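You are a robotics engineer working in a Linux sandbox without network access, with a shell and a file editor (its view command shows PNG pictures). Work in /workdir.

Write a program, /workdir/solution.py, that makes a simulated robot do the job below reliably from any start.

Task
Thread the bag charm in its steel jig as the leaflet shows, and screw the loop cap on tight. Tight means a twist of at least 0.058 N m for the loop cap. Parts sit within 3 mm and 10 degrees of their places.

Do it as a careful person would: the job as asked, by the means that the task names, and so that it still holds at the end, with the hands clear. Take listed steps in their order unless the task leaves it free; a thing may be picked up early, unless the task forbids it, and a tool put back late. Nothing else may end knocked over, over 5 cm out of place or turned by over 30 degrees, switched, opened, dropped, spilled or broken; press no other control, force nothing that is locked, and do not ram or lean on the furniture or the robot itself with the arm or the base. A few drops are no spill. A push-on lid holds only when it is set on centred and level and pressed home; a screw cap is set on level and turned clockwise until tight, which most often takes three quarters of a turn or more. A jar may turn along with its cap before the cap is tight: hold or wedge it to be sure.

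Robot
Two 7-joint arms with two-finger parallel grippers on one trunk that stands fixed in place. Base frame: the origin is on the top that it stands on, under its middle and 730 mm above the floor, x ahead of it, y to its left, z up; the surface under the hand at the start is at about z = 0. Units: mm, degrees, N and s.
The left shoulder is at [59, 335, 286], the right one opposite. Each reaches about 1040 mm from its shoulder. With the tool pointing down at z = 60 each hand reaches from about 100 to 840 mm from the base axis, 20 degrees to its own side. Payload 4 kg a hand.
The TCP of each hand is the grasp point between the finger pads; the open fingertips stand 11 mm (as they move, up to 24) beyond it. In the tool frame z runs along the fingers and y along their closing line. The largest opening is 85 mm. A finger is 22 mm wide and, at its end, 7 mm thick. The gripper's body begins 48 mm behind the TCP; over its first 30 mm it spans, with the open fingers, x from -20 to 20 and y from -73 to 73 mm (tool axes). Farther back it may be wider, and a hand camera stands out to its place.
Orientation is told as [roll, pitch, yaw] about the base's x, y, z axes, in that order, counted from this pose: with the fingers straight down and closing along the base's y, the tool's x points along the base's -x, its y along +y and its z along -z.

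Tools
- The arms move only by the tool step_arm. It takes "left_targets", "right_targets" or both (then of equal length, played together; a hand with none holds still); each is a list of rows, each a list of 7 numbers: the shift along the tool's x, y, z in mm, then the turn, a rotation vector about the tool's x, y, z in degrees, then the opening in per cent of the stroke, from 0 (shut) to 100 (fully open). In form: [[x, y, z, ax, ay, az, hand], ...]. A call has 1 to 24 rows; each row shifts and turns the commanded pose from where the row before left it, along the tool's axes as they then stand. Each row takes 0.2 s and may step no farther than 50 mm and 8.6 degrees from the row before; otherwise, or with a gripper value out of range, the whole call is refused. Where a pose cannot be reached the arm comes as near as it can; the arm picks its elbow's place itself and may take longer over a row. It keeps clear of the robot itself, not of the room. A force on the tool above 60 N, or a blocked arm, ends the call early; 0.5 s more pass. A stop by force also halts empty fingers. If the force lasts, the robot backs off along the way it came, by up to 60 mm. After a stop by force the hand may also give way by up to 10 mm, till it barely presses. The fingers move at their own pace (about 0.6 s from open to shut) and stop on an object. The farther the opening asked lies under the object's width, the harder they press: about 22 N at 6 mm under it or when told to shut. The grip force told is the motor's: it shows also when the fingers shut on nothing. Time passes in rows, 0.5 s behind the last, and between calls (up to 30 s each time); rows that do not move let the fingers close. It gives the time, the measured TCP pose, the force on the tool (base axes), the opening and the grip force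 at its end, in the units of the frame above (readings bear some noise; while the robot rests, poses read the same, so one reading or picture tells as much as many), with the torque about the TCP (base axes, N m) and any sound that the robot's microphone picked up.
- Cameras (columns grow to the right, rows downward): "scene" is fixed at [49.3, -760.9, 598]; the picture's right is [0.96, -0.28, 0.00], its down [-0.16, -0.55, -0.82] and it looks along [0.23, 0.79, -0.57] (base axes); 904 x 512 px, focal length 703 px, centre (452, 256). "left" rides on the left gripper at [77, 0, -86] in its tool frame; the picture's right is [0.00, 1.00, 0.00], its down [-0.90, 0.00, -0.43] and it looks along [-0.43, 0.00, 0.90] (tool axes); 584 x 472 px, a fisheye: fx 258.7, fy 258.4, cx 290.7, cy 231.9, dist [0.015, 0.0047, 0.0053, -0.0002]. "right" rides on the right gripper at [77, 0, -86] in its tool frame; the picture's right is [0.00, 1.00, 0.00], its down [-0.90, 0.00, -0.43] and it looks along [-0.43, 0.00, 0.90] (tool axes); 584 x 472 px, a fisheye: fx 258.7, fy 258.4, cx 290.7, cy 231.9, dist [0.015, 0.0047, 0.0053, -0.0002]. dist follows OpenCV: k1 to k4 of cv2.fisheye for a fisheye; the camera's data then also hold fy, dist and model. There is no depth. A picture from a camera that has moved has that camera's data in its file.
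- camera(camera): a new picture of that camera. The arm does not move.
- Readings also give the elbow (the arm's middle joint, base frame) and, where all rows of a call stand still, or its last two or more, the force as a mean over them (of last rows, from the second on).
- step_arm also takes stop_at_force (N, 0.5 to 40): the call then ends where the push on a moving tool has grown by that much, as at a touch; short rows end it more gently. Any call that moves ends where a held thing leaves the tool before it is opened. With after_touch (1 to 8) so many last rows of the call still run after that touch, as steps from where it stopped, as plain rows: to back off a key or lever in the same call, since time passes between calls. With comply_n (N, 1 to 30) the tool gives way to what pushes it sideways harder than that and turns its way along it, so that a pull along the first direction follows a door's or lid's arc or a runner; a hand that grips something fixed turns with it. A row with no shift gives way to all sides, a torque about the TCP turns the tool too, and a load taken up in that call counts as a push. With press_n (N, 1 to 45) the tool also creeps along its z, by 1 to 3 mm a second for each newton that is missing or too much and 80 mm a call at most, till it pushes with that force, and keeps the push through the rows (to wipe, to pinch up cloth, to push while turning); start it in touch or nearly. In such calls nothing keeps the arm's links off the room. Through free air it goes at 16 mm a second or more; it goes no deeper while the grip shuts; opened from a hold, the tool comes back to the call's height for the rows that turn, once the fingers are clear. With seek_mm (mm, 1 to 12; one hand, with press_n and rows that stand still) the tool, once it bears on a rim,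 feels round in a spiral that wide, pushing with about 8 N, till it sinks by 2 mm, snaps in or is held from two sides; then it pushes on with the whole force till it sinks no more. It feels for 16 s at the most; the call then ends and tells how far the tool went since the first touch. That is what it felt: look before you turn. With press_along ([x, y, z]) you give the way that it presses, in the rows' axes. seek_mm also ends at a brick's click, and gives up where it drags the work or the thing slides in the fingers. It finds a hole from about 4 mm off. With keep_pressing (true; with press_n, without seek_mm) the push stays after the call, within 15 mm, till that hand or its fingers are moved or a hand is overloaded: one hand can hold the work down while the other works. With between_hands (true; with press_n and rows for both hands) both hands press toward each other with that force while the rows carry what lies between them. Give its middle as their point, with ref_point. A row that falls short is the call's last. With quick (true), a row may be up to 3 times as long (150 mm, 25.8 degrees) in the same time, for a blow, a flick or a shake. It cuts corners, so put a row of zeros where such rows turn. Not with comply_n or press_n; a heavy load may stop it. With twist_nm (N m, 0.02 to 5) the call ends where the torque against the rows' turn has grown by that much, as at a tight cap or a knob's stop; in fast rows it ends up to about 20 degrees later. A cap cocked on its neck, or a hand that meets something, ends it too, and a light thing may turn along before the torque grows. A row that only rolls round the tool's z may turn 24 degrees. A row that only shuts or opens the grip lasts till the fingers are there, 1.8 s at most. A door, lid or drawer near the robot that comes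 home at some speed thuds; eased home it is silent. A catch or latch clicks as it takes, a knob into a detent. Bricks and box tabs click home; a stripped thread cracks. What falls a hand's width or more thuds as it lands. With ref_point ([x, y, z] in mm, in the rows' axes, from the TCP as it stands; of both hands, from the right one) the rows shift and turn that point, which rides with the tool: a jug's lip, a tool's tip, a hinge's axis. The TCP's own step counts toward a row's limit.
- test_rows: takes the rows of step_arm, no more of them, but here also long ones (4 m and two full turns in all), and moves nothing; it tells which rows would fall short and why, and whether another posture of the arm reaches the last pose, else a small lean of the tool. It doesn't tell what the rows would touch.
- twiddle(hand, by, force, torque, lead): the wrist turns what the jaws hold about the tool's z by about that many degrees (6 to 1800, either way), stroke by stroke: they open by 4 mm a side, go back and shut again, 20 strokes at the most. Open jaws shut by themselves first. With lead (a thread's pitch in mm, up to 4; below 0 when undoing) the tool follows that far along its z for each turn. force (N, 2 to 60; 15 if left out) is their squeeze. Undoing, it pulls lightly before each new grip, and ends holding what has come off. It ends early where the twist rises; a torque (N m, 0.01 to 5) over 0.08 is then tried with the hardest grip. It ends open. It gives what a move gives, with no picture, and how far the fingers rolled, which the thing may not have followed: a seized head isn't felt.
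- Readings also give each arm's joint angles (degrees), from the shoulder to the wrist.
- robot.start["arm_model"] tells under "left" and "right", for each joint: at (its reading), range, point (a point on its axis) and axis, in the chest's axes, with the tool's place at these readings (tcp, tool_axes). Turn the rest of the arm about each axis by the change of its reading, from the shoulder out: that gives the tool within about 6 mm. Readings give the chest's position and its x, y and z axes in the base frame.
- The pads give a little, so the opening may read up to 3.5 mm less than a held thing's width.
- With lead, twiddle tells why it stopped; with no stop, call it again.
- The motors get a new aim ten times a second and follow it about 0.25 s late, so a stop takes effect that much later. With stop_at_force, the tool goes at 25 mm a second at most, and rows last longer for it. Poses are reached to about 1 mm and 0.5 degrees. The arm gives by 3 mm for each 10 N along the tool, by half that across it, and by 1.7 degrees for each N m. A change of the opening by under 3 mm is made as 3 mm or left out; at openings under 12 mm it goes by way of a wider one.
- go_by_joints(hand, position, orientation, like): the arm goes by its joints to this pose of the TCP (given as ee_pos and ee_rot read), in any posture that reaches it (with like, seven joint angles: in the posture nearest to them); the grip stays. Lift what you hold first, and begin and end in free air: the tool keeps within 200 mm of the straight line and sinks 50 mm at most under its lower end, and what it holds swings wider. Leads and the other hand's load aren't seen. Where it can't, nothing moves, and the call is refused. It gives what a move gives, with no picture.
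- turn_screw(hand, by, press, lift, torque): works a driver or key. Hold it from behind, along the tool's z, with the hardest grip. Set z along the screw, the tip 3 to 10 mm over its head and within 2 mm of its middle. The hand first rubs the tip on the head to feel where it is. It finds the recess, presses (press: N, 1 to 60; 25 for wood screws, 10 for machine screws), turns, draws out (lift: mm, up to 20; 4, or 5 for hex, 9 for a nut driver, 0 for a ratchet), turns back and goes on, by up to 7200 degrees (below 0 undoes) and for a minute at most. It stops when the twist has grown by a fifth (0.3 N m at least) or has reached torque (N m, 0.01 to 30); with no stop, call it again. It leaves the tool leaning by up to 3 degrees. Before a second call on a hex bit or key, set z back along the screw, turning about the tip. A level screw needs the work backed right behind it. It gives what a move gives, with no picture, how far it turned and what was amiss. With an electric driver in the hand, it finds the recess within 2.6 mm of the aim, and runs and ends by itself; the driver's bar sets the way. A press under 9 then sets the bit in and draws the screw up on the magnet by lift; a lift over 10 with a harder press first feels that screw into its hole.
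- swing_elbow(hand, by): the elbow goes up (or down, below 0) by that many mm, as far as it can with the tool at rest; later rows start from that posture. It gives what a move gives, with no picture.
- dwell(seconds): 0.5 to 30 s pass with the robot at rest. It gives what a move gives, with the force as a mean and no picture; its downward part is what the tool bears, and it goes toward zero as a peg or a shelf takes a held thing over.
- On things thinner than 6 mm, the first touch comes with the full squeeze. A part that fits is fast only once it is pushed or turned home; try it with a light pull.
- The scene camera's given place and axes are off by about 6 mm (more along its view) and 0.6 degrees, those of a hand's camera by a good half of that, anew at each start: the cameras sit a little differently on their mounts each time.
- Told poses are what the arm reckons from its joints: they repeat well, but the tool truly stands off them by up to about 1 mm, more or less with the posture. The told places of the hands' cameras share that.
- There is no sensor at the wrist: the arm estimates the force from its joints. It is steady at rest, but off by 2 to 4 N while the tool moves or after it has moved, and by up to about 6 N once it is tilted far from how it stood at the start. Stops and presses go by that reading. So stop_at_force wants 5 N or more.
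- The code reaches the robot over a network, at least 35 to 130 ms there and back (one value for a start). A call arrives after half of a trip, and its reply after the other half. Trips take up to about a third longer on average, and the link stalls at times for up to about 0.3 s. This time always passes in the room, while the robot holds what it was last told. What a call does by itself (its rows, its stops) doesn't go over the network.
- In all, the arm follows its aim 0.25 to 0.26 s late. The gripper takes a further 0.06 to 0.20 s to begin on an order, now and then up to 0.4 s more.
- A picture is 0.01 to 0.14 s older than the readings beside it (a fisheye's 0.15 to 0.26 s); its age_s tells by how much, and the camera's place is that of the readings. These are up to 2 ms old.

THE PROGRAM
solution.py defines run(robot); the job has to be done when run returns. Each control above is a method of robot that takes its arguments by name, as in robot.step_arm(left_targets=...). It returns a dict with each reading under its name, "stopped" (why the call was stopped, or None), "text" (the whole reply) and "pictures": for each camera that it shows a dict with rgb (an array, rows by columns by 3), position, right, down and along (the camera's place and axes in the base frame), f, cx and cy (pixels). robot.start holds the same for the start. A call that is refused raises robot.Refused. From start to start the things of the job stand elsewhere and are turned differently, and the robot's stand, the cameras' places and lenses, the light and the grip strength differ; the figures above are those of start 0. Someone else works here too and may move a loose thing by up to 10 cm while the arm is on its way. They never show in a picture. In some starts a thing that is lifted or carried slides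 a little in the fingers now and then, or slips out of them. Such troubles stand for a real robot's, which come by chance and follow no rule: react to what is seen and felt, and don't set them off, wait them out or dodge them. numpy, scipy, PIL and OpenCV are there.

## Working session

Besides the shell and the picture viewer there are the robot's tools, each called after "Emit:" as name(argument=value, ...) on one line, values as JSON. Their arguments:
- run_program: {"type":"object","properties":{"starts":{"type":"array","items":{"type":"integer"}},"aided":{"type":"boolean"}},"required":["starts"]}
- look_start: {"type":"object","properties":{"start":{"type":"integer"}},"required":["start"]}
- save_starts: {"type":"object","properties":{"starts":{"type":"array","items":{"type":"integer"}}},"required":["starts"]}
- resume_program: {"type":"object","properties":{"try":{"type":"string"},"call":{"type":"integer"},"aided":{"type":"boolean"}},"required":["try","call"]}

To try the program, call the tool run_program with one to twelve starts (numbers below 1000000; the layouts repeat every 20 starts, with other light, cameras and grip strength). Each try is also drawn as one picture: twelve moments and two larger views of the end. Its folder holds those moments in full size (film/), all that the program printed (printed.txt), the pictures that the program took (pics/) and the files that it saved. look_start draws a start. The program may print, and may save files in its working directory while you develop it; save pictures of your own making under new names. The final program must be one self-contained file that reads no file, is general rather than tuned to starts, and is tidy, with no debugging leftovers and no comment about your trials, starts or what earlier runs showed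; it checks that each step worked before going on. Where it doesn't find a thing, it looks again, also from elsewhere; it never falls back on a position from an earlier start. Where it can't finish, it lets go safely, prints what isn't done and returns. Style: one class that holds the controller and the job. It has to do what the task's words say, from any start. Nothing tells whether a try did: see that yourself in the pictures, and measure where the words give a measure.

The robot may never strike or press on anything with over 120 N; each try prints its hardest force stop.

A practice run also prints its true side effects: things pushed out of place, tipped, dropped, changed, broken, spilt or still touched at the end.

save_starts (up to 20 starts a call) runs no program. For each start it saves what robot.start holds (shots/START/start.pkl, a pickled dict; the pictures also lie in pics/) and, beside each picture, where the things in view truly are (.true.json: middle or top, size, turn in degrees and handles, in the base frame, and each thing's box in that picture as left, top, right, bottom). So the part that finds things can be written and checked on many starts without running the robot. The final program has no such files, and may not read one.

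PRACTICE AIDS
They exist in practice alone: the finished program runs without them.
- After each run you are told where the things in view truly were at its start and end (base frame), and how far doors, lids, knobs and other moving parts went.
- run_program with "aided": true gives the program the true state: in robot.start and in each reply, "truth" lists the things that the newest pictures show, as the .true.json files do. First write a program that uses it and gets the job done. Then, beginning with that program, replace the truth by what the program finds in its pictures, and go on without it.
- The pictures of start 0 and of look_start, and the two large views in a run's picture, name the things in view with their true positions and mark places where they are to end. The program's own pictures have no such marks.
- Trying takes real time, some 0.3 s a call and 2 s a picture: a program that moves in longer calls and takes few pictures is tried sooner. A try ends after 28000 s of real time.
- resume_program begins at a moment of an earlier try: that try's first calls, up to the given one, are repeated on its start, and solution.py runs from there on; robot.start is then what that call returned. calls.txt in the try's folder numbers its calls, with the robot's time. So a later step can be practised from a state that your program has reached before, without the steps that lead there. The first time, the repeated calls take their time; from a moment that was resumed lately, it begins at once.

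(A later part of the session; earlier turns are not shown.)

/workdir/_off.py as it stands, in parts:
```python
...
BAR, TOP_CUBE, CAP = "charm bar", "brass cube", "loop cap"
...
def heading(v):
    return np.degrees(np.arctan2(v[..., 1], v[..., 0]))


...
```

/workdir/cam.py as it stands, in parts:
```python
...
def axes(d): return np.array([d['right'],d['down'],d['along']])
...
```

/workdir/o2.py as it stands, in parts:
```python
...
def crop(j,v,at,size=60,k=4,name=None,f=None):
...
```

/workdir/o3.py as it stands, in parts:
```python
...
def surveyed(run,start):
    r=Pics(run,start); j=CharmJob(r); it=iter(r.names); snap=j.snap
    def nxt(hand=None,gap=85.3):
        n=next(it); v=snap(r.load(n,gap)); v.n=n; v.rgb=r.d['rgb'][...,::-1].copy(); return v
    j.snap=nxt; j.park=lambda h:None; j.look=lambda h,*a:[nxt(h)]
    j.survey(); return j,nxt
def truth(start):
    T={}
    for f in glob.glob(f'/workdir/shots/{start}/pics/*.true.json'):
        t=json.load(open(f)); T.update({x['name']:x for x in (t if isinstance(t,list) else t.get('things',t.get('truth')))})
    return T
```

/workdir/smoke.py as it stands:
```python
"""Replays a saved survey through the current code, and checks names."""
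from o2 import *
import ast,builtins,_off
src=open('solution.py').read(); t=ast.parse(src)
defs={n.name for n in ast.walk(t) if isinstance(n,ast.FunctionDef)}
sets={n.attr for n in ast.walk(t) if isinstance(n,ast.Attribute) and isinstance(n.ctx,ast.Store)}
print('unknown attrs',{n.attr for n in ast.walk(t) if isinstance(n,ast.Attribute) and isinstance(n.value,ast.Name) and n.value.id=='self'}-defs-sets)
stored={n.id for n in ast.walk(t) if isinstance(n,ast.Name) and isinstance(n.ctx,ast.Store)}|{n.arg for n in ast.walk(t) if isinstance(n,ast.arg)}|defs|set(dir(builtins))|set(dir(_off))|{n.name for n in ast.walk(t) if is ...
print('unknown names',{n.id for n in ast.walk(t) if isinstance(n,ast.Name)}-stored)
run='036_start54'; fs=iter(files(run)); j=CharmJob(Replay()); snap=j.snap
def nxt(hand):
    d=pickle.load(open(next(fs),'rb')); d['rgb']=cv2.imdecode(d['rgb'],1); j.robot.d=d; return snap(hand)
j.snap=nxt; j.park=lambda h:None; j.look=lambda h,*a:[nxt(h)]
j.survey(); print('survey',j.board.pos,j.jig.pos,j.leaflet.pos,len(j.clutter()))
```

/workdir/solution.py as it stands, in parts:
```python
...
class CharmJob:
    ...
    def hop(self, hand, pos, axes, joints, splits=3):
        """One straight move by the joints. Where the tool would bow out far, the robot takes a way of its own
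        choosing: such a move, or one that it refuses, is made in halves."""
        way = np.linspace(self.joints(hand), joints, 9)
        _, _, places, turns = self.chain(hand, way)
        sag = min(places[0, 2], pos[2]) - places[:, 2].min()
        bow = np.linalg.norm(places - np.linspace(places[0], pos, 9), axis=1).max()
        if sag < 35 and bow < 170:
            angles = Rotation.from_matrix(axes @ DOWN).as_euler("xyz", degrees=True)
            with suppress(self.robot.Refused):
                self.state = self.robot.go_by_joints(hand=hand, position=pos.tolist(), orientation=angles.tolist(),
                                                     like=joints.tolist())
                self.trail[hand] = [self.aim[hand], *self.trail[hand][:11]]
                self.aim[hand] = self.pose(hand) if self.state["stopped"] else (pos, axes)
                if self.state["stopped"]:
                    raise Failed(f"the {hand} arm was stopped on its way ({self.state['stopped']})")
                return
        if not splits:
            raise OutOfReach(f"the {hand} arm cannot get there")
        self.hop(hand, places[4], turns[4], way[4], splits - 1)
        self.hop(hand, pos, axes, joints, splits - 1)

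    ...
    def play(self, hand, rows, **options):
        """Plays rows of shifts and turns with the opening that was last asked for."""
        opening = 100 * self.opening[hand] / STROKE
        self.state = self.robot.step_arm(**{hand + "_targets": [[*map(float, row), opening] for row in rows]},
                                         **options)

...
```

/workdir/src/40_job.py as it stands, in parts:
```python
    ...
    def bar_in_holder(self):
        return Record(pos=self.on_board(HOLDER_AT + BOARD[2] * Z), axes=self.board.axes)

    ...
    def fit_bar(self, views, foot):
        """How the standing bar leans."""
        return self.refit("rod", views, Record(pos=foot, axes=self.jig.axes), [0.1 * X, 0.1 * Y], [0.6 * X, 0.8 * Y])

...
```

```bash
cd /workdir && for d in runs/036_start{55,58,62,66,53} runs/034_start{43,49} runs/031_start27; do echo "# $d"; sed -n '/== tighten/,$p' $d/log.txt | sed -E 's/ +/ /g; s/array//g' | awk '/feel/{a=b;b=c;c=$0;f=1;next} {if(f){print b;print c;f=0}; print}' | sed -E 's/jig \[.*//' | cut -c1-210; done; grep -n "twist\|tight" *.txt | head; head -30 jw.py nz.py
```

```text
# runs/036_start55
485 1070 == tighten (([241., -59., 150.]), 'T yaw -35 tilt 2')
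 STOP 510 twiddle the twist at the wrist rose to the torque asked for
 twiddle 510 ['fingers rolled: 98.0', 'strokes: 3', 'stopped: the twist at the wrist rose to the torque asked for'] [59.4, 13.1, 3.2, 121.0, -0.9, 45.9, -11.5]
513 1262 cap yaw -54 lean [0.1 3.5 0. ] (([237., -59., 147.]), 'T yaw -54 tilt 0') 
522 1270 cap yaw -49 lean [0.1 2.7 0. ] (([237., -59., 147.]), 'T yaw -54 tilt 0') 
544 1315 feel right [-0.3 0.3 -0.3] 0.06 4.1 [236.1 -59.3 179. ]
546 1319 feel right [-0.9 0.9 0. ] 0.13 4.1 [236.3 -59.1 179. ]
550 1323 tight (([237., -60., 147.]), 'T yaw -88 tilt 0')
562 1344 cap yaw 75 lean [0.1 0. 0. ] (([237., -60., 147.]), 'T yaw -88 tilt 0') 
The charm is threaded and its cap is tight.
563 1347 END cpu 88
# runs/036_start58
333 708 == tighten (([237., -59., 150.]), 'T yaw -34 tilt 0')
 STOP 358 twiddle the twist at the wrist rose to the torque asked for
 twiddle 358 ['fingers rolled: 72.0', 'strokes: 3', 'stopped: the twist at the wrist rose to the torque asked for'] [67.9, 13.3, 13.6, 121.0, -4.3, 46.3, -60.4]
361 903 cap yaw -46 lean [-0. 1. 0.] (([236., -59., 147.]), 'T yaw -46 tilt 0') 
370 913 cap yaw -27 lean [-0.3 0.2 0. ] (([236., -59., 147.]), 'T yaw -46 tilt 0') 
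394 963 feel right [ 0. -0.4 1. ] 0.07 3.9 [235.8 -59.9 179.9]
396 969 feel right [-0.7 -0.6 0.2] 0.2 3.9 [236.3 -59.8 179.9]
400 973 tight (([236., -60., 147.]), 'T yaw -88 tilt 0')
412 995 cap yaw -135 lean [0.2 0.5 0. ] (([236., -60., 147.]), 'T yaw -88 tilt 0') 
The charm is threaded and its cap is tight.
413 999 END cpu 55
# runs/036_start62
328 694 == tighten (([281., 91., 150.]), 'T yaw 151 tilt 2')
 STOP 352 twiddle the twist at the wrist rose to the torque asked for
 twiddle 352 ['fingers rolled: 72.0', 'strokes: 3', 'stopped: the twist at the wrist rose to the torque asked for'] [32.7, 15.1, -16.6, 119.1, 6.0, 46.6, -43.2]
355 874 cap yaw -26 lean [-0.6 1. 0. ] (([286., 91., 147.]), 'T yaw 141 tilt 0') 
364 883 cap yaw 138 lean [-1. 0.3 0. ] (([286., 91., 147.]), 'T yaw 141 tilt 0') 
386 928 feel left [-1.1 0.1 0.3] 0.13 4.0 [287. 92.8 179.7]
388 933 feel left [-0.7 -1. -0.5] 0.2 4.4 [286.6 92.8 179.7]
392 937 tight (([286., 92., 147.]), 'T yaw 92 tilt 0')
404 955 cap yaw 101 lean [ 0.4 -0.7 0. ] (([286., 92., 147.]), 'T yaw 92 tilt 0') 
The charm is threaded and its cap is tight.
405 959 END cpu 56
# runs/036_start66
386 910 == tighten (([236., 41., 150.]), 'T yaw -22 tilt 0')
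 STOP 411 twiddle the twist at the wrist rose to the torque asked for
 twiddle 411 ['fingers rolled: 72.0', 'strokes: 3', 'stopped: the twist at the wrist rose to the torque asked for'] [43.3, 16.4, -18.8, 117.5, 7.2, 47.2, -52.9]
414 1104 cap yaw -31 lean [0.5 0.9 0. ] (([236., 41., 147.]), 'T yaw -24 tilt 0') 
423 1113 cap yaw -26 lean [0.3 0.7 0. ] (([236., 41., 147.]), 'T yaw -24 tilt 0') 
445 1161 feel left [0.2 0. 3. ] 0.13 3.9 [235.4 41.2 179.3]
447 1167 feel left [0.3 0.2 1.6] 0.25 6.4 [235.5 41.6 179.1]
451 1171 tight (([236., 42., 147.]), 'T yaw -77 tilt 0')
463 1191 cap yaw -80 lean [ 0.2 -1. 0. ] (([236., 42., 147.]), 'T yaw -77 tilt 0') 
The charm is threaded and its cap is tight.
464 1195 END cpu 67
# runs/036_start53
406 859 == tighten (([285., -59., 150.]), 'T yaw 147 tilt 0')
 STOP 431 twiddle the twist at the wrist rose to the torque asked for
 twiddle 431 ['fingers rolled: 98.0', 'strokes: 3', 'stopped: the twist at the wrist rose to the torque asked for'] [52.9, 16.8, 3.5, 115.5, -1.1, 47.9, -3.9]
434 1047 cap yaw -54 lean [-1.8 0.7 0. ] (([286., -59., 147.]), 'T yaw 134 tilt 0') 
443 1056 cap yaw -43 lean [-1.9 0.3 0. ] (([286., -59., 147.]), 'T yaw 134 tilt 0') 
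465 1100 feel right [-1.3 -2.1 1.6] -0.06 3.9 [284.6 -58.8 178.6]
467 1104 feel right [ 0.9 -3.1 2.1] 0.13 4.4 [285.1 -58.4 178.6]
471 1108 tight (([285., -60., 147.]), 'T yaw 92 tilt 0')
483 1128 cap yaw 83 lean [-0.5 0.1 0. ] (([285., -60., 147.]), 'T yaw 92 tilt 0') 
The charm is threaded and its cap is tight.
484 1131 END cpu 69
# runs/034_start43
536 1260 == tighten (([333., -9., 150.]), 'T yaw -28 tilt 1')
 STOP 561 twiddle the twist at the wrist rose to the torque asked for
 twiddle 561 ['fingers rolled: 97.0', 'strokes: 3', 'stopped: the twist at the wrist rose to the torque asked for'] [51.8, 24.3, 4.1, 103.2, -2.5, 52.5, -0.8]
564 1448 cap yaw -48 lean [-0.5 1.7 0. ] (([336., -9., 147.]), 'T yaw -46 tilt 0') 
573 1457 cap yaw -44 lean [-0.5 1.1 0. ] (([336., -9., 147.]), 'T yaw -46 tilt 0') 
595 1500 feel right [ 0. -0.8 1. ] -0.12 4.0 [335.8 -9.5 179.3]
597 1505 feel right [ 0.4 -1.4 1.3] -0.14 4.4 [335.6 -9.3 179.3]
601 1509 tight (([336., -10., 147.]), 'T yaw -88 tilt 0')
613 1528 cap yaw -89 lean [0.6 0.5 0. ] (([336., -10., 147.]), 'T yaw -88 tilt 0') 
The charm is threaded and its cap is tight.
614 1531 END cpu 89
# runs/034_start49
445 1022 == tighten (([191., -59., 150.]), 'T yaw -18 tilt 2')
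 STOP 470 twiddle the twist at the wrist rose to the torque asked for
 twiddle 470 ['fingers rolled: 72.0', 'strokes: 3', 'stopped: the twist at the wrist rose to the torque asked for'] [71.4, 10.1, 7.7, 125.0, -2.0, 44.7, -71.9]
473 1217 cap yaw 156 lean [0.3 0. 0. ] (([186., -59., 147.]), 'T yaw -25 tilt 0') 
482 1227 cap yaw -27 lean [ 0.3 -0.1 0. ] (([186., -59., 147.]), 'T yaw -25 tilt 0') 
504 1273 feel right [ 0.9 -1.2 -0.4] 0.11 4.0 [185.4 -59.5 179.6]
506 1278 feel right [2. 0.1 0. ] 0.18 4.4 [185.3 -59.1 179.5]
510 1282 tight (([185., -59., 147.]), 'T yaw -87 tilt 0')
522 1304 cap yaw 82 lean [-0.1 0.8 0. ] (([185., -59., 147.]), 'T yaw -87 tilt 0') 
The charm is threaded and its cap is tight.
523 1309 END cpu 70
# runs/031_start27
398 887 == tighten (([187., 41., 150.]), 'T yaw 142 tilt 0')
 STOP 422 twiddle the twist at the wrist rose to the torque asked for
 twiddle 422 ['fingers rolled: 98.0', 'strokes: 3', 'stopped: the twist at the wrist rose to the torque asked for'] [52.7, 13.6, -16.6, 121.1, 5.3, 46.4, 67.1]
425 1065 cap yaw -19 lean [ 0.4 -1.9 0. ] (([186., 41., 147.]), 'T yaw 131 tilt 0') 
434 1074 cap yaw -48 lean [ 0.9 -0.9 0. ] (([186., 41., 147.]), 'T yaw 131 tilt 0') 
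456 1116 feel left [-0.8 -1.9 2.6] -0.02 4.2 [185. 42.1 179.2]
458 1121 feel left [-0.2 -2.5 2.6] 0.08 4.2 [185.1 42.4 179.1]
462 1125 tight (([186., 42., 147.]), 'T yaw 91 tilt 0')
474 1145 cap yaw -91 lean [-0.2 -1.5 0. ] (([186., 42., 147.]), 'T yaw 91 tilt 0') 
The charm is threaded and its cap is tight.
475 1150 END cpu 73
==> jw.py <==
from o2 import *
import time
for run in sorted(os.path.basename(d) for d in glob.glob('runs/02[246]_*')):
    al=files(run); sets=[]; cur=[]
    for f in al:
        if 'look_around' in f: cur.append(f)
        elif cur: sets.append(cur); cur=[]
    out=[]
    for fs in sets[1:4]:
        fs=fs[:8]; j=job(run,num(fs[0])); vs=[view(j,f) for f in fs]; true=j.jig
        try: j.find_jig(vs,true); out.append('%.2f %.1f'%(j.jig.mark,np.linalg.norm(j.jig.pos-true.pos)))
        except Lost: out.append('LOST')
    if out: print(run,out)

==> nz.py <==
from o2 import *
import time
run='026_start28'; j=job(run,411)
for h in HANDS:
    p,a=j.rest_pose(h); j.state[h+'_joint angles']=j.postures(h,p,a)[0][0]; j.state[h+'_ee_pos']=p
pos=np.array([74.1,-276,7]); 
v=[view(j,at(run,n)) for n in (404,407,411)]; th=j.fit_part(CAP,v,pos); print(th.pos,th.axes[:,2])
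for h in HANDS:
    p,a=j.rest_pose(h); j.state[h+'_joint angles']=j.postures(h,p,a)[0][0]; j.state[h+'_ee_pos']=p
j.fade_map(0)
for i in range(5):
    g=j.plan_pick(CAP,th,HANDS,0); print('pick',g.cost)
    if np.isfinite(g.cost): break
    t=time.time(); s=j.plan_nudge(CAP,th); print(s.hand,s.pos,s.axes[:,2],s.way,s.cost,time.time()-t); th.pos=th.pos+0.75*s.way
```

```bash
cd /workdir && cat src/[0-5]*.py > solution.py && python3 -m py_compile solution.py && python3 smoke.py && awk 'length>120' solution.py; diff good_054.py solution.py; tail -4 solution.py
```

```text
unknown attrs set()
unknown names set()
survey [205.8   41.87   0.  ] [185.87  41.98   0.  ] [365.11  91.05   0.  ] 10
1080c1080,1081
<             if axes[2, 2] < -0.42:
---
>             # A bar is only stood up with its tag turned as in the holder.
>             if axes[2, 2] < -0.42 and (name != BAR or top[2] < 0.5 or abs(goal[0, 0]) > 0.9):
1169a1171
>         self.bar = self.bar_in_holder()
1214c1216
<     def peck(self, hand, name, held, place, sinks):
---
>     def peck(self, hand, name, held, place, sinks=(0, 0), slow_from=11):
1220c1222
<         self.slide(hand, np.array([*pos[:2], min(self.aim[hand][0][2], pos[2] + 11)]), step=5)
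---
>         self.slide(hand, np.array([*pos[:2], min(self.aim[hand][0][2], pos[2] + slow_from)]), step=5)
1254,1255c1256,1257
<         """Takes the bar from its holder by the tip. Gives the hand and the bar's pose in the tool."""
<         foot, grip = self.bar_in_holder().pos, (BAR_LENGTH - 6) * Z
---
>         """Takes the standing bar by the tip. Gives the hand and the bar's pose in the tool."""
>         foot, grip = self.bar.pos, (BAR_LENGTH - 6) * Z
1261c1263
<         self.bar = bar = self.fit_bar(self.sight_bar(hand, places[1], axes), foot)
---
>         bar = self.fit_bar(self.sight_bar(hand, places[1], axes), foot)
1266c1268
<             raise Failed("it does not stand in its holder")
---
>             raise Failed("it does not stand where it should")
1329c1331,1332
<         """Corrects how a part sits in the fingers, and checks that it is the right one and the right way up."""
---
>         """Corrects how a part sits in the fingers, and checks that it is the right one and the right way up. Gives
>         how far it is seen to have moved."""
1337c1340,1341
<         if (found.mark < 1.1 * PARTS[name].contrast or np.linalg.norm(found.pos - guess.pos) > 6.5
---
>         moved = np.linalg.norm(found.pos - guess.pos)
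>         if (found.mark < 1.1 * PARTS[name].contrast or moved > (13 if name == BAR else 6.5)
1351a1356
>         return moved
1364c1369,1372
<         self.note_place(hand, name, pos + axes @ self.bulk(name, held))
---
>         place = pos + axes @ self.bulk(name, held)
>         if name == BAR and axes[2] @ held.axes[:, 2] > 0.9:
>             self.bar = Record(pos=np.array([*place[:2], self.floor(place)]), axes=self.board.axes)
>         self.note_place(hand, name, place)
1390c1398
<             self.fit_held(name, views, held)
---
>             moved = self.fit_held(name, views, held)
1396a1405,1407
>             if name == BAR and moved > 2.5:
>                 # A bar that has slid down may meet the slot's floor where its rim is expected: the rim is felt first.
>                 self.peck(hand, name, held, place + 6 * self.jig.axes[:, 0], slow_from=25)


def run(robot):
    CharmJob(robot).work()
```

Emit:
run_program(starts=[173,175,176,177,178,179,180,181,186,190,194,207])

```text
start 173: the program ran to its end; ended at 1181 s after 495 calls; force stops 0; side effects: none; picture: runs/059_start173/film.png
truly, at the start (base frame, mm): charm bar middle [378.0, 66.0, 72.0], turned -90.0 degrees; wooden bead middle [362.0, 178.0, 8.0], turned -64.0 degrees; aluminium cube middle [281.0, 149.0, 7.0], turned 35.0 degrees; copper cube middle [170.0, -158.0, 7.0], turned 2.0 degrees; brass cube middle [348.0, -145.0, 16.0], turned 74.0 degrees; pink bead middle [424.0, -242.0, 9.0], turned -68.0 degrees; teal bead middle [344.0, 43.0, 17.0], turned -158.0 degrees; loop cap middle [199.0, 106.0, 16.0], turned -139.0 degrees; leaflet middle [580.0, -74.0, 133.0], turned -90.0 degrees; white bead middle [306.0, -214.0, 14.0], turned -90.0 degrees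; black work board middle [306.0, -59.0, 12.0], turned -90.0 degrees; purple bead middle [244.0, -154.0, 17.0], turned -90.0 degrees; beading jig middle [286.0, -59.0, 23.0], turned -90.0 degrees; blue cloth middle [401.0, -518.0, 16.0], its own corners [[448.0, -619.0, 5.0], [396.0, -522.0, 1.0], [310.0, -408.0, 1.0], [468.0, -538.0, 1.0]], 26% lying open
truly, at the end (base frame, mm): charm bar middle [286.0, -60.0, 84.0], turned -90.0 degrees; wooden bead middle [286.0, -60.0, 65.0], turned -37.0 degrees; aluminium cube middle [286.0, -60.0, 80.0], turned -90.0 degrees; copper cube middle [286.0, -60.0, 94.0], turned 0.0 degrees; brass cube middle [286.0, -60.0, 108.0], turned 180.0 degrees; pink bead middle [286.0, -60.0, 120.0], turned -59.0 degrees; teal bead middle [286.0, -60.0, 132.0], turned 11.0 degrees; loop cap middle [286.0, -60.0, 153.0], turned -88.0 degrees
The charm is threaded and its cap is tight.

start 175: the program ran to its end; ended at 2054 s after 829 calls; force stops 0; side effects: none; picture: runs/059_start175/film.png
truly, at the start (base frame, mm): charm bar middle [328.0, 66.0, 72.0], turned -90.0 degrees; wooden bead middle [106.0, -179.0, 8.0], turned 72.0 degrees; aluminium cube middle [329.0, -78.0, 16.0], turned -171.0 degrees; copper cube middle [226.0, 117.0, 16.0], turned 151.0 degrees; brass cube middle [188.0, 67.0, 16.0], turned 88.0 degrees; pink bead middle [147.0, 190.0, 5.0], turned -32.0 degrees; teal bead middle [275.0, -142.0, 17.0], turned 46.0 degrees; loop cap middle [184.0, -19.0, 16.0], turned -95.0 degrees; leaflet middle [499.0, -86.0, 133.0], turned -94.0 degrees; white bead middle [256.0, -214.0, 14.0], turned -90.0 degrees; blue cloth middle [351.0, -518.0, 16.0], its own corners [[398.0, -619.0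, 5.0], [346.0, -522.0, 1.0], [260.0, -408.0, 1.0], [418.0, -538.0, 1.0]], 26% lying open; black work board middle [256.0, -59.0, 12.0], turned -90.0 degrees; beading jig middle [236.0, -59.0, 23.0], turned -90.0 degrees; purple bead middle [194.0, -154.0, 17.0], turned -90.0 degrees
truly, at the end (base frame, mm): charm bar middle [234.0, -60.0, 84.0], turned -89.0 degrees; wooden bead middle [234.0, -59.0, 65.0], turned 18.0 degrees; aluminium cube middle [234.0, -59.0, 80.0], turned 91.0 degrees; copper cube middle [234.0, -60.0, 94.0], turned -179.0 degrees; brass cube middle [233.0, -60.0, 108.0], turned 2.0 degrees; pink bead middle [233.0, -60.0, 120.0], turned 136.0 degrees; teal bead middle [233.0, -60.0, 132.0], turned 75.0 degrees; loop cap middle [234.0, -60.0, 153.0], turned 95.0 degrees
charm bar: the part has slipped from the fingers
charm bar: it does not stand where it should
charm bar: something is in the way of the fingers
charm bar: something is in the way of the fingers
charm bar: something is in the way of the fingers
The charm is threaded and its cap is tight.

start 176: the program ran to its end; ended at 1046 s after 421 calls; force stops 0; side effects: none; picture: runs/059_start176/film.png
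truly, at the start (base frame, mm): charm bar middle [328.0, 116.0, 72.0], turned -90.0 degrees; wooden bead middle [225.0, -275.0, 8.0], turned -145.0 degrees; aluminium cube middle [215.0, 244.0, 7.0], turned -165.0 degrees; copper cube middle [356.0, 165.0, 16.0], turned -39.0 degrees; brass cube middle [293.0, -145.0, 16.0], turned 2.0 degrees; pink bead middle [126.0, 207.0, 5.0], turned -73.0 degrees; teal bead middle [291.0, -242.0, 8.0], turned 32.0 degrees; loop cap middle [177.0, -213.0, 7.0], turned -149.0 degrees; leaflet middle [513.0, -39.0, 133.0], turned -90.0 degrees; blue cloth middle [351.0, -469.0, 16.0], its own corners [[398.0, -569.0, 5.0], [346.0, -472.0, 1.0], [260.0, -358.0, 1.0], [418.0, -488.0, 1.0]], 26% lying open; white bead middle [256.0, -164.0, 14.0], turned -90.0 degrees; black work board middle [256.0, -9.0, 12.0], turned -90.0 degrees; beading jig middle [236.0, -9.0, 23.0], turned -90.0 degrees
truly, at the end (base frame, mm): charm bar middle [235.0, -11.0, 84.0], turned -92.0 degrees; wooden bead middle [235.0, -10.0, 65.0], turned 84.0 degrees; aluminium cube middle [235.0, -11.0, 80.0], turned -92.0 degrees; copper cube middle [235.0, -11.0, 94.0], turned -92.0 degrees; brass cube middle [235.0, -11.0, 108.0], turned -2.0 degrees; pink bead middle [235.0, -11.0, 120.0], turned -126.0 degrees; teal bead middle [235.0, -11.0, 132.0], turned 46.0 degrees; loop cap middle [235.0, -11.0, 153.0], turned -87.0 degrees
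The charm is threaded and its cap is tight.

start 177: the program ran to its end; ended at 1062 s after 437 calls; force stops 0; side effects: none; picture: runs/059_start177/film.png
truly, at the start (base frame, mm): charm bar middle [378.0, 166.0, 72.0], turned -90.0 degrees; wooden bead middle [158.0, -184.0, 8.0], turned -137.0 degrees; aluminium cube middle [103.0, 146.0, 7.0], turned -85.0 degrees; copper cube middle [351.0, -56.0, 16.0], turned 99.0 degrees; brass cube middle [326.0, -235.0, 7.0], turned 159.0 degrees; pink bead middle [214.0, 28.0, 14.0], turned -141.0 degrees; teal bead middle [107.0, 107.0, 8.0], turned 88.0 degrees; loop cap middle [172.0, 125.0, 7.0], turned 174.0 degrees; leaflet middle [566.0, 27.0, 133.0], turned -91.0 degrees; white bead middle [306.0, -114.0, 14.0], turned -90.0 degrees; purple bead middle [244.0, -54.0, 17.0], turned -90.0 degrees; beading jig middle [286.0, 41.0, 23.0], turned -90.0 degrees; black work board middle [306.0, 41.0, 12.0], turned -90.0 degrees; blue cloth middle [401.0, -418.0, 16.0], its own corners [[448.0, -519.0, 5.0], [396.0, -422.0, 1.0], [310.0, -308.0, 1.0], [468.0, -438.0, 1.0]], 26% lying open
truly, at the end (base frame, mm): charm bar middle [286.0, 43.0, 84.0], turned -90.0 degrees; wooden bead middle [285.0, 42.0, 65.0], turned -141.0 degrees; aluminium cube middle [286.0, 43.0, 80.0], turned -180.0 degrees; copper cube middle [286.0, 43.0, 94.0], turned -90.0 degrees; brass cube middle [286.0, 42.0, 108.0], turned -90.0 degrees; pink bead middle [286.0, 42.0, 120.0], turned -87.0 degrees; teal bead middle [286.0, 42.0, 132.0], turned -114.0 degrees; loop cap middle [286.0, 43.0, 153.0], turned -96.0 degrees
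The charm is threaded and its cap is tight.

start 178: the program ran to its end; ended at 989 s after 433 calls; force stops 0; side effects: none; picture: runs/059_start178/film.png
truly, at the start (base frame, mm): charm bar middle [328.0, 66.0, 72.0], turned -90.0 degrees; wooden bead middle [128.0, 62.0, 8.0], turned -48.0 degrees; aluminium cube middle [99.0, -29.0, 7.0], turned -59.0 degrees; copper cube middle [386.0, 190.0, 7.0], turned 55.0 degrees; brass cube middle [348.0, -53.0, 16.0], turned -38.0 degrees; pink bead middle [260.0, 8.0, 14.0], turned 37.0 degrees; teal bead middle [162.0, -91.0, 17.0], turned 117.0 degrees; loop cap middle [107.0, -181.0, 7.0], turned 60.0 degrees; leaflet middle [524.0, -80.0, 133.0], turned -92.0 degrees; white bead middle [256.0, -214.0, 14.0], turned -90.0 degrees; blue cloth middle [351.0, -518.0, 16.0], its own corners [[398.0, -619.0, 5.0], [346.0, -522.0, 1.0], [260.0, -408.0, 1.0], [418.0, -538.0, 1.0]], 26% lying open; purple bead middle [194.0, -154.0, 17.0], turned -90.0 degrees; black work board middle [256.0, -59.0, 12.0], turned -90.0 degrees; beading jig middle [236.0, -59.0, 23.0], turned -90.0 degrees
truly, at the end (base frame, mm): charm bar middle [237.0, -60.0, 84.0], turned -90.0 degrees; wooden bead middle [237.0, -59.0, 65.0], turned -12.0 degrees; aluminium cube middle [237.0, -59.0, 80.0], turned 1.0 degrees; copper cube middle [237.0, -60.0, 94.0], turned -180.0 degrees; brass cube middle [238.0, -60.0, 108.0], turned -179.0 degrees; pink bead middle [238.0, -60.0, 120.0], turned 145.0 degrees; teal bead middle [238.0, -60.0, 132.0], turned -160.0 degrees; loop cap middle [237.0, -60.0, 153.0], turned -88.0 degrees
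The charm is threaded and its cap is tight.

start 179: the program ran to its end; ended at 1261 s after 524 calls; force stops 0; side effects: none; picture: runs/059_start179/film.png
truly, at the start (base frame, mm): charm bar middle [378.0, 166.0, 72.0], turned -90.0 degrees; wooden bead middle [170.0, -50.0, 8.0], turned -173.0 degrees; aluminium cube middle [291.0, -83.0, 16.0], turned -91.0 degrees; copper cube middle [440.0, 121.0, 7.0], turned 173.0 degrees; brass cube middle [338.0, -105.0, 16.0], turned 150.0 degrees; pink bead middle [359.0, 328.0, 5.0], turned 18.0 degrees; teal bead middle [211.0, 209.0, 17.0], turned 160.0 degrees; loop cap middle [244.0, 110.0, 16.0], turned 49.0 degrees; leaflet middle [572.0, 59.0, 133.0], turned -88.0 degrees; white bead middle [306.0, -114.0, 14.0], turned -90.0 degrees; purple bead middle [244.0, -54.0, 17.0], turned -90.0 degrees; beading jig middle [286.0, 41.0, 23.0], turned -90.0 degrees; black work board middle [306.0, 41.0, 12.0], turned -90.0 degrees; blue cloth middle [401.0, -418.0, 16.0], its own corners [[448.0, -519.0, 5.0], [396.0, -422.0, 1.0], [310.0, -308.0, 1.0], [468.0, -438.0, 1.0]], 26% lying open
truly, at the end (base frame, mm): charm bar middle [286.0, 42.0, 84.0], turned -90.0 degrees; wooden bead middle [286.0, 42.0, 65.0], turned -82.0 degrees; aluminium cube middle [285.0, 42.0, 80.0], turned 0.0 degrees; copper cube middle [285.0, 42.0, 94.0], turned 0.0 degrees; brass cube middle [285.0, 42.0, 108.0], turned 91.0 degrees; pink bead middle [285.0, 42.0, 120.0], turned 66.0 degrees; teal bead middle [285.0, 42.0, 132.0], turned 135.0 degrees; loop cap middle [286.0, 42.0, 153.0], turned -87.0 degrees
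pink bead: it is not in its place
The charm is threaded and its cap is tight.

start 180: the program ran to its end; ended at 1057 s after 454 calls; force stops 0; side effects: none; picture: runs/059_start180/film.png
truly, at the start (base frame, mm): charm bar middle [428.0, 116.0, 72.0], turned -90.0 degrees; wooden bead middle [361.0, -302.0, 8.0], turned -68.0 degrees; aluminium cube middle [227.0, 44.0, 7.0], turned -106.0 degrees; copper cube middle [184.0, 20.0, 7.0], turned -119.0 degrees; brass cube middle [168.0, -154.0, 7.0], turned -13.0 degrees; pink bead middle [413.0, 10.0, 14.0], turned -158.0 degrees; teal bead middle [202.0, -85.0, 8.0], turned -151.0 degrees; loop cap middle [294.0, 60.0, 16.0], turned 34.0 degrees; leaflet middle [618.0, -32.0, 133.0], turned -91.0 degrees; white bead middle [356.0, -164.0, 14.0], turned -90.0 degrees; beading jig middle [336.0, -9.0, 23.0], turned -90.0 degrees; black work board middle [356.0, -9.0, 12.0], turned -90.0 degrees; blue cloth middle [451.0, -468.0, 16.0], its own corners [[498.0, -569.0, 5.0], [446.0, -472.0, 1.0], [360.0, -358.0, 1.0], [518.0, -488.0, 1.0]], 26% lying open; purple bead middle [294.0, -104.0, 17.0], turned -90.0 degrees
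truly, at the end (base frame, mm): charm bar middle [335.0, -10.0, 84.0], turned -91.0 degrees; wooden bead middle [336.0, -10.0, 65.0], turned 50.0 degrees; aluminium cube middle [335.0, -10.0, 80.0], turned 88.0 degrees; copper cube middle [335.0, -10.0, 94.0], turned 178.0 degrees; brass cube middle [335.0, -10.0, 108.0], turned -91.0 degrees; pink bead middle [335.0, -10.0, 120.0], turned -46.0 degrees; teal bead middle [335.0, -10.0, 132.0], turned 85.0 degrees; loop cap middle [335.0, -10.0, 153.0], turned -80.0 degrees
The charm is threaded and its cap is tight.

start 181: the program ran to its end; ended at 1227 s after 488 calls; force stops 0; side effects: none; picture: runs/059_start181/film.png
truly, at the start (base frame, mm): charm bar middle [328.0, 116.0, 72.0], turned -90.0 degrees; wooden bead middle [92.0, 93.0, 8.0], turned -48.0 degrees; aluminium cube middle [186.0, 226.0, 7.0], turned 134.0 degrees; copper cube middle [266.0, 168.0, 16.0], turned -124.0 degrees; brass cube middle [92.0, -27.0, 7.0], turned 78.0 degrees; pink bead middle [56.0, -226.0, 5.0], turned 33.0 degrees; teal bead middle [45.0, 117.0, 8.0], turned -112.0 degrees; loop cap middle [292.0, 69.0, 16.0], turned -68.0 degrees; leaflet middle [499.0, -6.0, 133.0], turned -90.0 degrees; beading jig middle [236.0, -9.0, 23.0], turned -90.0 degrees; black work board middle [256.0, -9.0, 12.0], turned -90.0 degrees; purple bead middle [194.0, -104.0, 17.0], turned -90.0 degrees; white bead middle [256.0, -164.0, 14.0], turned -90.0 degrees
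truly, at the end (base frame, mm): charm bar middle [236.0, -9.0, 84.0], turned -90.0 degrees; wooden bead middle [236.0, -10.0, 65.0], turned -58.0 degrees; aluminium cube middle [236.0, -10.0, 80.0], turned 90.0 degrees; copper cube middle [236.0, -10.0, 94.0], turned 0.0 degrees; pink bead middle [236.0, -10.0, 120.0], turned -158.0 degrees; teal bead middle [236.0, -10.0, 132.0], turned -85.0 degrees; loop cap middle [236.0, -9.0, 153.0], turned -88.0 degrees
The charm is threaded and its cap is tight.

start 186: the program ran to its end; ended at 1060 s after 432 calls; force stops 0; side effects: none; picture: runs/059_start186/film.png
truly, at the start (base frame, mm): charm bar middle [328.0, 166.0, 72.0], turned -90.0 degrees; wooden bead middle [329.0, 34.0, 17.0], turned -129.0 degrees; aluminium cube middle [67.0, -112.0, 7.0], turned -9.0 degrees; copper cube middle [220.0, 305.0, 7.0], turned -71.0 degrees; brass cube middle [78.0, 85.0, 7.0], turned -148.0 degrees; pink bead middle [347.0, 237.0, 10.0], turned -159.0 degrees; teal bead middle [276.0, -59.0, 17.0], turned -151.0 degrees; loop cap middle [324.0, -139.0, 16.0], turned 31.0 degrees; leaflet middle [509.0, 88.0, 133.0], turned -86.0 degrees; white bead middle [256.0, -114.0, 14.0], turned -90.0 degrees; purple bead middle [194.0, -54.0, 17.0], turned -90.0 degrees; blue cloth middle [351.0, -418.0, 16.0], its own corners [[398.0, -519.0, 5.0], [346.0, -422.0, 1.0], [260.0, -308.0, 1.0], [418.0, -438.0, 1.0]], 26% lying open; beading jig middle [236.0, 41.0, 23.0], turned -90.0 degrees; black work board middle [256.0, 41.0, 12.0], turned -90.0 degrees
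truly, at the end (base frame, mm): charm bar middle [236.0, 41.0, 84.0], turned -90.0 degrees; wooden bead middle [235.0, 40.0, 65.0], turned 107.0 degrees; aluminium cube middle [236.0, 41.0, 80.0], turned -180.0 degrees; copper cube middle [236.0, 41.0, 94.0], turned -90.0 degrees; brass cube middle [236.0, 41.0, 108.0], turned 0.0 degrees; pink bead middle [236.0, 41.0, 120.0], turned 0.0 degrees; teal bead middle [236.0, 41.0, 132.0], turned 88.0 degrees; loop cap middle [236.0, 41.0, 153.0], turned -87.0 degrees
The charm is threaded and its cap is tight.

start 190: the program ran to its end; ended at 1214 s after 500 calls; force stops 0; side effects: none; picture: runs/059_start190/film.png
truly, at the start (base frame, mm): charm bar middle [428.0, 166.0, 72.0], turned -90.0 degrees; wooden bead middle [452.0, 51.0, 17.0], turned 93.0 degrees; aluminium cube middle [215.0, 130.0, 7.0], turned -50.0 degrees; copper cube middle [244.0, -187.0, 7.0], turned -119.0 degrees; brass cube middle [424.0, -119.0, 16.0], turned -55.0 degrees; pink bead middle [414.0, -8.0, 14.0], turned 60.0 degrees; teal bead middle [374.0, 160.0, 17.0], turned -46.0 degrees; loop cap middle [260.0, 194.0, 16.0], turned -17.0 degrees; white bead middle [356.0, -114.0, 14.0], turned -90.0 degrees; purple bead middle [294.0, -54.0, 17.0], turned -90.0 degrees; beading jig middle [336.0, 41.0, 23.0], turned -90.0 degrees; black work board middle [356.0, 41.0, 12.0], turned -90.0 degrees; leaflet middle [605.0, 47.0, 133.0], turned -97.0 degrees
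truly, at the end (base frame, mm): charm bar middle [336.0, 41.0, 84.0], turned -91.0 degrees; wooden bead middle [335.0, 41.0, 65.0], turned 145.0 degrees; aluminium cube middle [336.0, 41.0, 80.0], turned -1.0 degrees; copper cube middle [336.0, 41.0, 94.0], turned -1.0 degrees; brass cube middle [336.0, 40.0, 108.0], turned -1.0 degrees; pink bead middle [336.0, 40.0, 120.0], turned -136.0 degrees; teal bead middle [336.0, 40.0, 132.0], turned 125.0 degrees; loop cap middle [336.0, 41.0, 153.0], turned -114.0 degrees
teal bead: it has shifted in the fingers
The charm is threaded and its cap is tight.

start 194: the program ran to its end; ended at 1047 s after 452 calls; force stops 0; side effects: none; picture: runs/059_start194/film.png
truly, at the start (base frame, mm): charm bar middle [278.0, 166.0, 72.0], turned -90.0 degrees; wooden bead middle [297.0, -93.0, 17.0], turned 140.0 degrees; aluminium cube middle [52.0, 112.0, 7.0], turned 73.0 degrees; copper cube middle [315.0, 53.0, 16.0], turned -158.0 degrees; brass cube middle [311.0, 155.0, 16.0], turned 136.0 degrees; pink bead middle [103.0, -9.0, 14.0], turned -109.0 degrees; teal bead middle [218.0, -55.0, 17.0], turned -130.0 degrees; loop cap middle [337.0, 215.0, 7.0], turned 10.0 degrees; leaflet middle [466.0, 88.0, 133.0], turned -91.0 degrees; white bead middle [206.0, -114.0, 14.0], turned -90.0 degrees; black work board middle [206.0, 41.0, 12.0], turned -90.0 degrees; beading jig middle [186.0, 41.0, 23.0], turned -90.0 degrees; purple bead middle [144.0, -54.0, 17.0], turned -90.0 degrees
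truly, at the end (base frame, mm): charm bar middle [186.0, 42.0, 84.0], turned -91.0 degrees; wooden bead middle [185.0, 43.0, 65.0], turned -145.0 degrees; aluminium cube middle [186.0, 43.0, 80.0], turned -1.0 degrees; copper cube middle [186.0, 42.0, 94.0], turned 90.0 degrees; brass cube middle [186.0, 43.0, 108.0], turned 177.0 degrees; pink bead middle [186.0, 42.0, 120.0], turned -162.0 degrees; teal bead middle [186.0, 43.0, 132.0], turned 33.0 degrees; loop cap middle [186.0, 42.0, 153.0], turned -81.0 degrees
The charm is threaded and its cap is tight.

start 207: the program ran to its end; ended at 467 s after 189 calls; force stops 1, the hardest at 91 N; side effects: none; picture: runs/059_start207/film.png
truly, at the start (base frame, mm): charm bar middle [278.0, 166.0, 72.0], turned -90.0 degrees; wooden bead middle [311.0, -201.0, 8.0], turned 72.0 degrees; aluminium cube middle [81.0, 77.0, 7.0], turned -117.0 degrees; copper cube middle [103.0, -91.0, 16.0], turned 70.0 degrees; brass cube middle [119.0, 42.0, 16.0], turned -58.0 degrees; pink bead middle [132.0, 260.0, 5.0], turned 98.0 degrees; teal bead middle [284.0, -106.0, 17.0], turned -141.0 degrees; loop cap middle [274.0, 74.0, 16.0], turned -1.0 degrees; leaflet middle [451.0, 76.0, 133.0], turned -85.0 degrees; white bead middle [206.0, -114.0, 14.0], turned -90.0 degrees; black work board middle [206.0, 41.0, 12.0], turned -90.0 degrees; beading jig middle [186.0, 41.0, 23.0], turned -90.0 degrees; purple bead middle [144.0, -54.0, 17.0], turned -90.0 degrees; blue cloth middle [301.0, -418.0, 16.0], its own corners [[348.0, -519.0, 5.0], [296.0, -422.0, 1.0], [210.0, -308.0, 1.0], [368.0, -438.0, 1.0]], 26% lying open
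truly, at the end (base frame, mm): charm bar middle [246.0, 17.0, 73.0], turned -98.0 degrees; wooden bead middle [311.0, -201.0, 8.0], turned 72.0 degrees; aluminium cube middle [42.0, 75.0, 7.0], turned -92.0 degrees; copper cube middle [38.0, -204.0, 16.0], turned 61.0 degrees; brass cube middle [73.0, -75.0, 16.0], turned -67.0 degrees; pink bead middle [132.0, 260.0, 5.0], turned 98.0 degrees; teal bead middle [227.0, -227.0, 17.0], turned 58.0 degrees; loop cap middle [222.0, -21.0, 15.0], turned 169.0 degrees
charm bar: it does not stand where it should
charm bar: the left arm was stopped on its way (stopped (left hand): the force on the tool passed its limit at 91 N (the readings are from after the stop); the commanded pose is now the measured one)
Stopped, because the jig does not stand on the work board. Not done: placing the charm bar, placing the wooden bead, placing the aluminium cube, placing the copper cube, placing the brass cube, placing the pink bead, placing the teal bead, placing the loop cap, tightening the cap.
```

View /workdir/runs/059_start207/film.png

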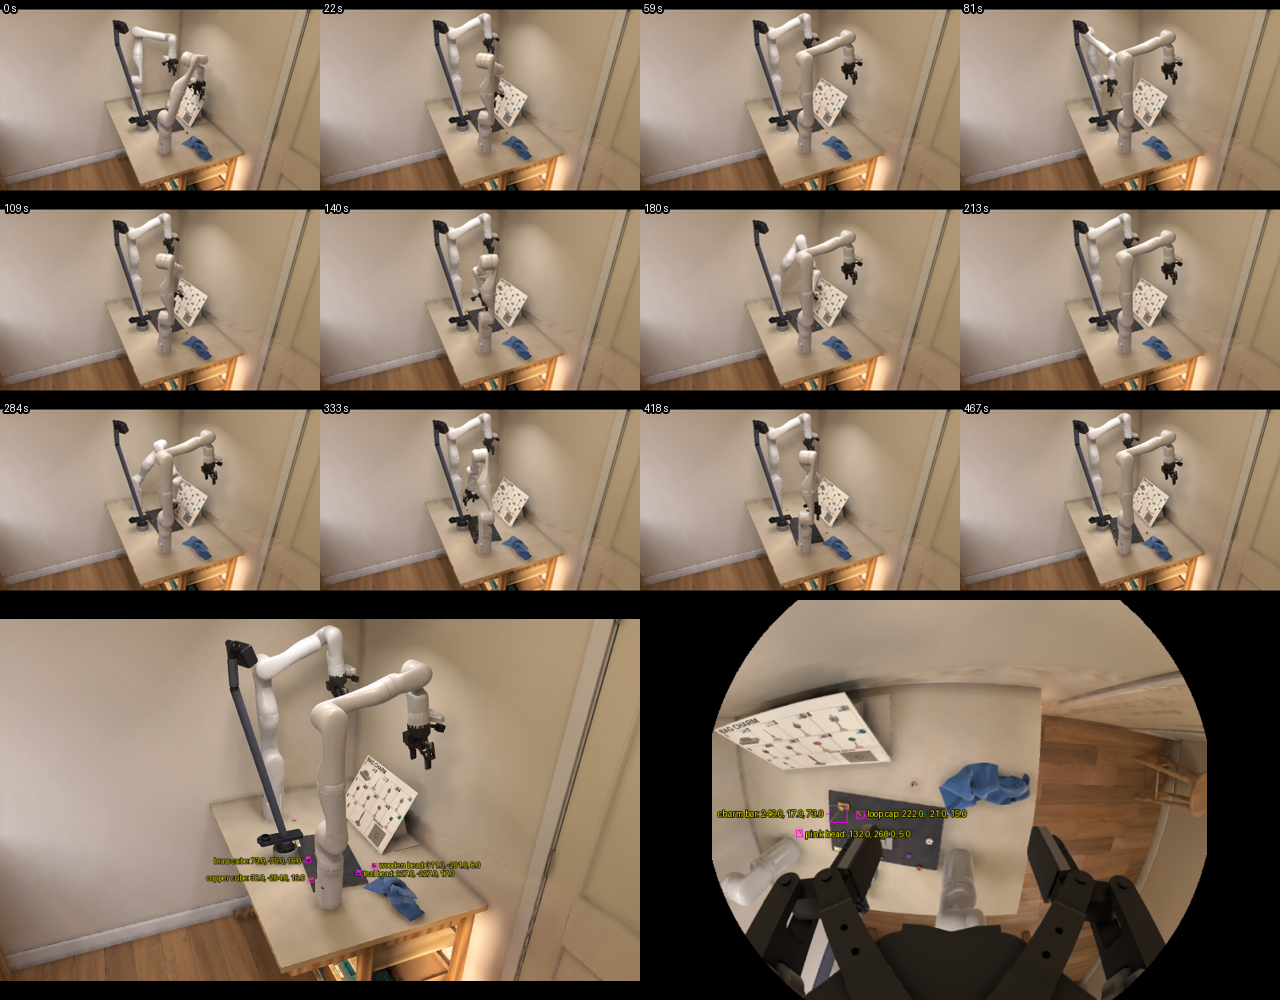

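```bash
cd /workdir; cp solution.py good_059.py; cp -r src src_059; cat runs/059_start207/calls.txt | awk '{printf "%s:%s:%s ", $1,$2,$4} END {print ""}' | sed 's/go_by_joints/G/g; s/step_arm/S/g; s/dwell/D/g; s/camera/C/g' ; ls runs/059_start207/pics/*.png | xargs -n1 basename | tr '\n' ' '; ls runs/059_start207/film
```

```text
1:7.7:G 2:15.8:G 3:16.8:D 4:16.9:C 5:17.9:D 6:18.0:C 7:21.9:G 8:22.9:D 9:22.9:C 10:28.2:G 11:29.2:D 12:29.3:C 13:39.0:G 14:40.1:D 15:40.1:C 16:52.8:G 17:53.9:D 18:53.9:C 19:59.3:G 20:62.9:G 21:63.9:D 22:64.0:C 23:70.2:G 24:71.3:D 25:71.3:C 26:75.4:G 27:76.6:G 28:77.6:D 29:77.7:C 30:79.8:G 31:80.9:D 32:80.9:C 33:89.8:S 34:94.5:G 35:95.5:D 36:95.5:C 37:97.1:G 38:98.2:D 39:98.2:C 40:99.4:G 41:100.4:S 42:101.8:S 43:105.3:G 44:108.8:G 45:109.9:D 46:110.0:C 47:115.4:G 48:116.4:D 49:116.4:C 50:126.2:G 51:127.2:D 52:127.2:C 53:139.9:G 54:140.9:D 55:141.0:C 56:146.3:G 57:149.9:G 58:151.0:S 59:152.1:D 60:152.1:C 61:153.2:G 62:159.1:G 63:160.2:D 64:160.2:C 65:164.1:G 66:165.1:D 67:165.1:C 68:167.8:G 69:168.8:D 70:168.8:C 71:175.4:G 72:176.4:D 73:176.4:C 74:179.7:G 75:180.7:D 76:180.7:C 77:188.5:G 78:189.5:D 79:189.6:C 80:194.7:G 81:195.8:D 82:195.8:C 83:198.9:G 84:200.7:G 85:201.8:D 86:201.8:C 87:204.9:G 88:206.2:G 89:207.2:D 90:207.3:C 91:213.4:G 92:217.0:G 93:218.1:D 94:218.1:C 95:223.5:G 96:224.5:D 97:224.6:C 98:234.4:G 99:235.4:D 100:235.4:C 101:248.0:G 102:249.1:D 103:249.1:C 104:254.4:G 105:257.9:G 106:259.0:D 107:259.0:C 108:267.9:G 109:268.9:D 110:268.9:C 111:273.1:G 112:274.2:D 113:274.2:C 114:276.9:G 115:277.9:D 116:278.0:C 117:283.9:G 118:284.9:D 119:285.0:C 120:290.3:G 121:291.4:D 122:291.4:C 123:299.1:G 124:299.9:S 125:301.2:S 126:308.6:G 127:310.8:G 128:314.5:G 129:315.5:D 130:315.6:C 131:321.0:G 132:322.0:D 133:322.1:C 134:331.9:G 135:332.9:D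 136:333.0:C 137:345.6:G 138:346.6:D 139:346.7:C 140:351.9:G 141:355.4:G 142:356.5:D 143:356.5:C 144:362.6:G 145:363.7:D 146:363.7:C 147:367.5:G 148:368.6:D 149:368.6:C 150:370.8:G 151:371.9:D 152:371.9:C 153:380.6:G 154:381.6:D 155:381.7:C 156:385.9:G 157:386.9:D 158:387.0:C 159:393.7:G 160:394.8:D 161:394.8:C 162:397.7:G 163:405.4:G 164:409.6:G 165:410.8:D 166:410.8:C 167:417.7:G 168:418.8:D 169:418.8:C 170:424.6:G 171:425.6:D 172:425.7:C 173:429.1:G 174:430.2:D 175:430.2:C 176:436.2:G 177:439.7:G 178:440.9:D 179:441.0:C 180:447.1:G 181:448.2:D 182:448.2:C 183:452.1:G 184:453.1:D 185:453.1:C 186:455.6:G 187:456.6:D 188:456.7:C 189:466.6:G 
000_left.png 000_right.png 000_scene.png 006_right.png 008_left.png 012_right.png 016_right.png 020_right.png 024_right.png 029_left.png 033_left.png 038_left.png 042_left.png 048_left.png 051_left.png 060_right.png 064_right.png 068_right.png 072_right.png 078_left.png 083_left.png 086_left.png 090_left.png 093_left.png 097_left.png 101_left.png 104_left.png 109_left.png 113_left.png 118_right.png 121_right.png 125_right.png 129_right.png 133_left.png 137_left.png 140_left.png 143_left.png 147_left.png 150_left.png 160_right.png 163_right.png 167_right.png 170_right.png 175_left.png 178_left.png 181_left.png 185_left.png 188_left.png 191_left.png 195_left.png 200_right.png 204_right.png 207_right.png 210_right.png 215_left.png 218_left.png 221_left.png 224_left.png 00_0s.png
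01_22s.png
02_59s.png
03_81s.png
04_109s.png
05_140s.png
06_180s.png
07_213s.png
08_284s.png
09_333s.png
10_418s.png
11_467s.png
```

Emit:
save_starts(starts=[207,175])

```text
shots/207: start.pkl, pics/000_scene.true.json, pics/000_right.true.json, pics/000_left.true.json
shots/175: start.pkl, pics/000_scene.true.json, pics/000_right.true.json, pics/000_left.true.json
```

```bash
cd /workdir && cat > t_207.py <<'E'
from o3 import *
j,nxt=surveyed('059_start207',207); T=truth(207)
print('board',j.board.pos,heading(j.board.axes[:,0]),'jig',j.jig.pos,heading(j.jig.axes[:,0]),j.jig.mark); print(j.lens); print(T[BAR])
vs=[nxt(gap=40) for _ in range(2)]
for k in range(4): b=j.fit_bar(vs,j.bar_in_holder().pos); print('bar',b.pos,b.axes[:,2]*127,b.mark)
cv2.imwrite('v.png',np.vstack([np.hstack([cv2.resize(v.rgb,(750,606)) for v in vs]),np.hstack([crop(j,v,b.pos+90*Z,125,6,'rod',b) for v in vs])]))
E
python3 t_207.py
```

```text
board [209.44  40.46   0.  ] -0.17163991906770568 jig [186.16  41.09   0.  ] -0.0524871405966316 0.8062793662943323
{'right': array([  1.72,   3.77,   1.29,  -0.22,   0.11,  -0.24, 206.19,  40.85,   0.02,  -0.33]), 'left': array([ -2.29,   4.9 ,  -0.64,  -0.26,  -0.29,   0.5 , 212.68,  40.07,  -0.36,  -0.24])}
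{'name': 'charm bar', 'centre': [278.0, 166.0, 72.0], 'size': [22.0, 12.0, 127.0], 'yaw': -90.0, 'tilt': 0, 'foot_top_z': [9.0, 136.0], 'box': [206, 99, 238, 111]}
bar [281.81 165.26   9.  ] [ -3.68   6.66 126.77] 0.6156776635554615
bar [281.8  165.25   9.  ] [ -3.76   6.7  126.77] 0.6142587549907742
bar [281.81 165.25   9.  ] [ -3.77   6.68 126.77] 0.614929533240991
bar [281.82 165.24   9.  ] [  1.07   1.19 126.99] 0.5974614957033297
```

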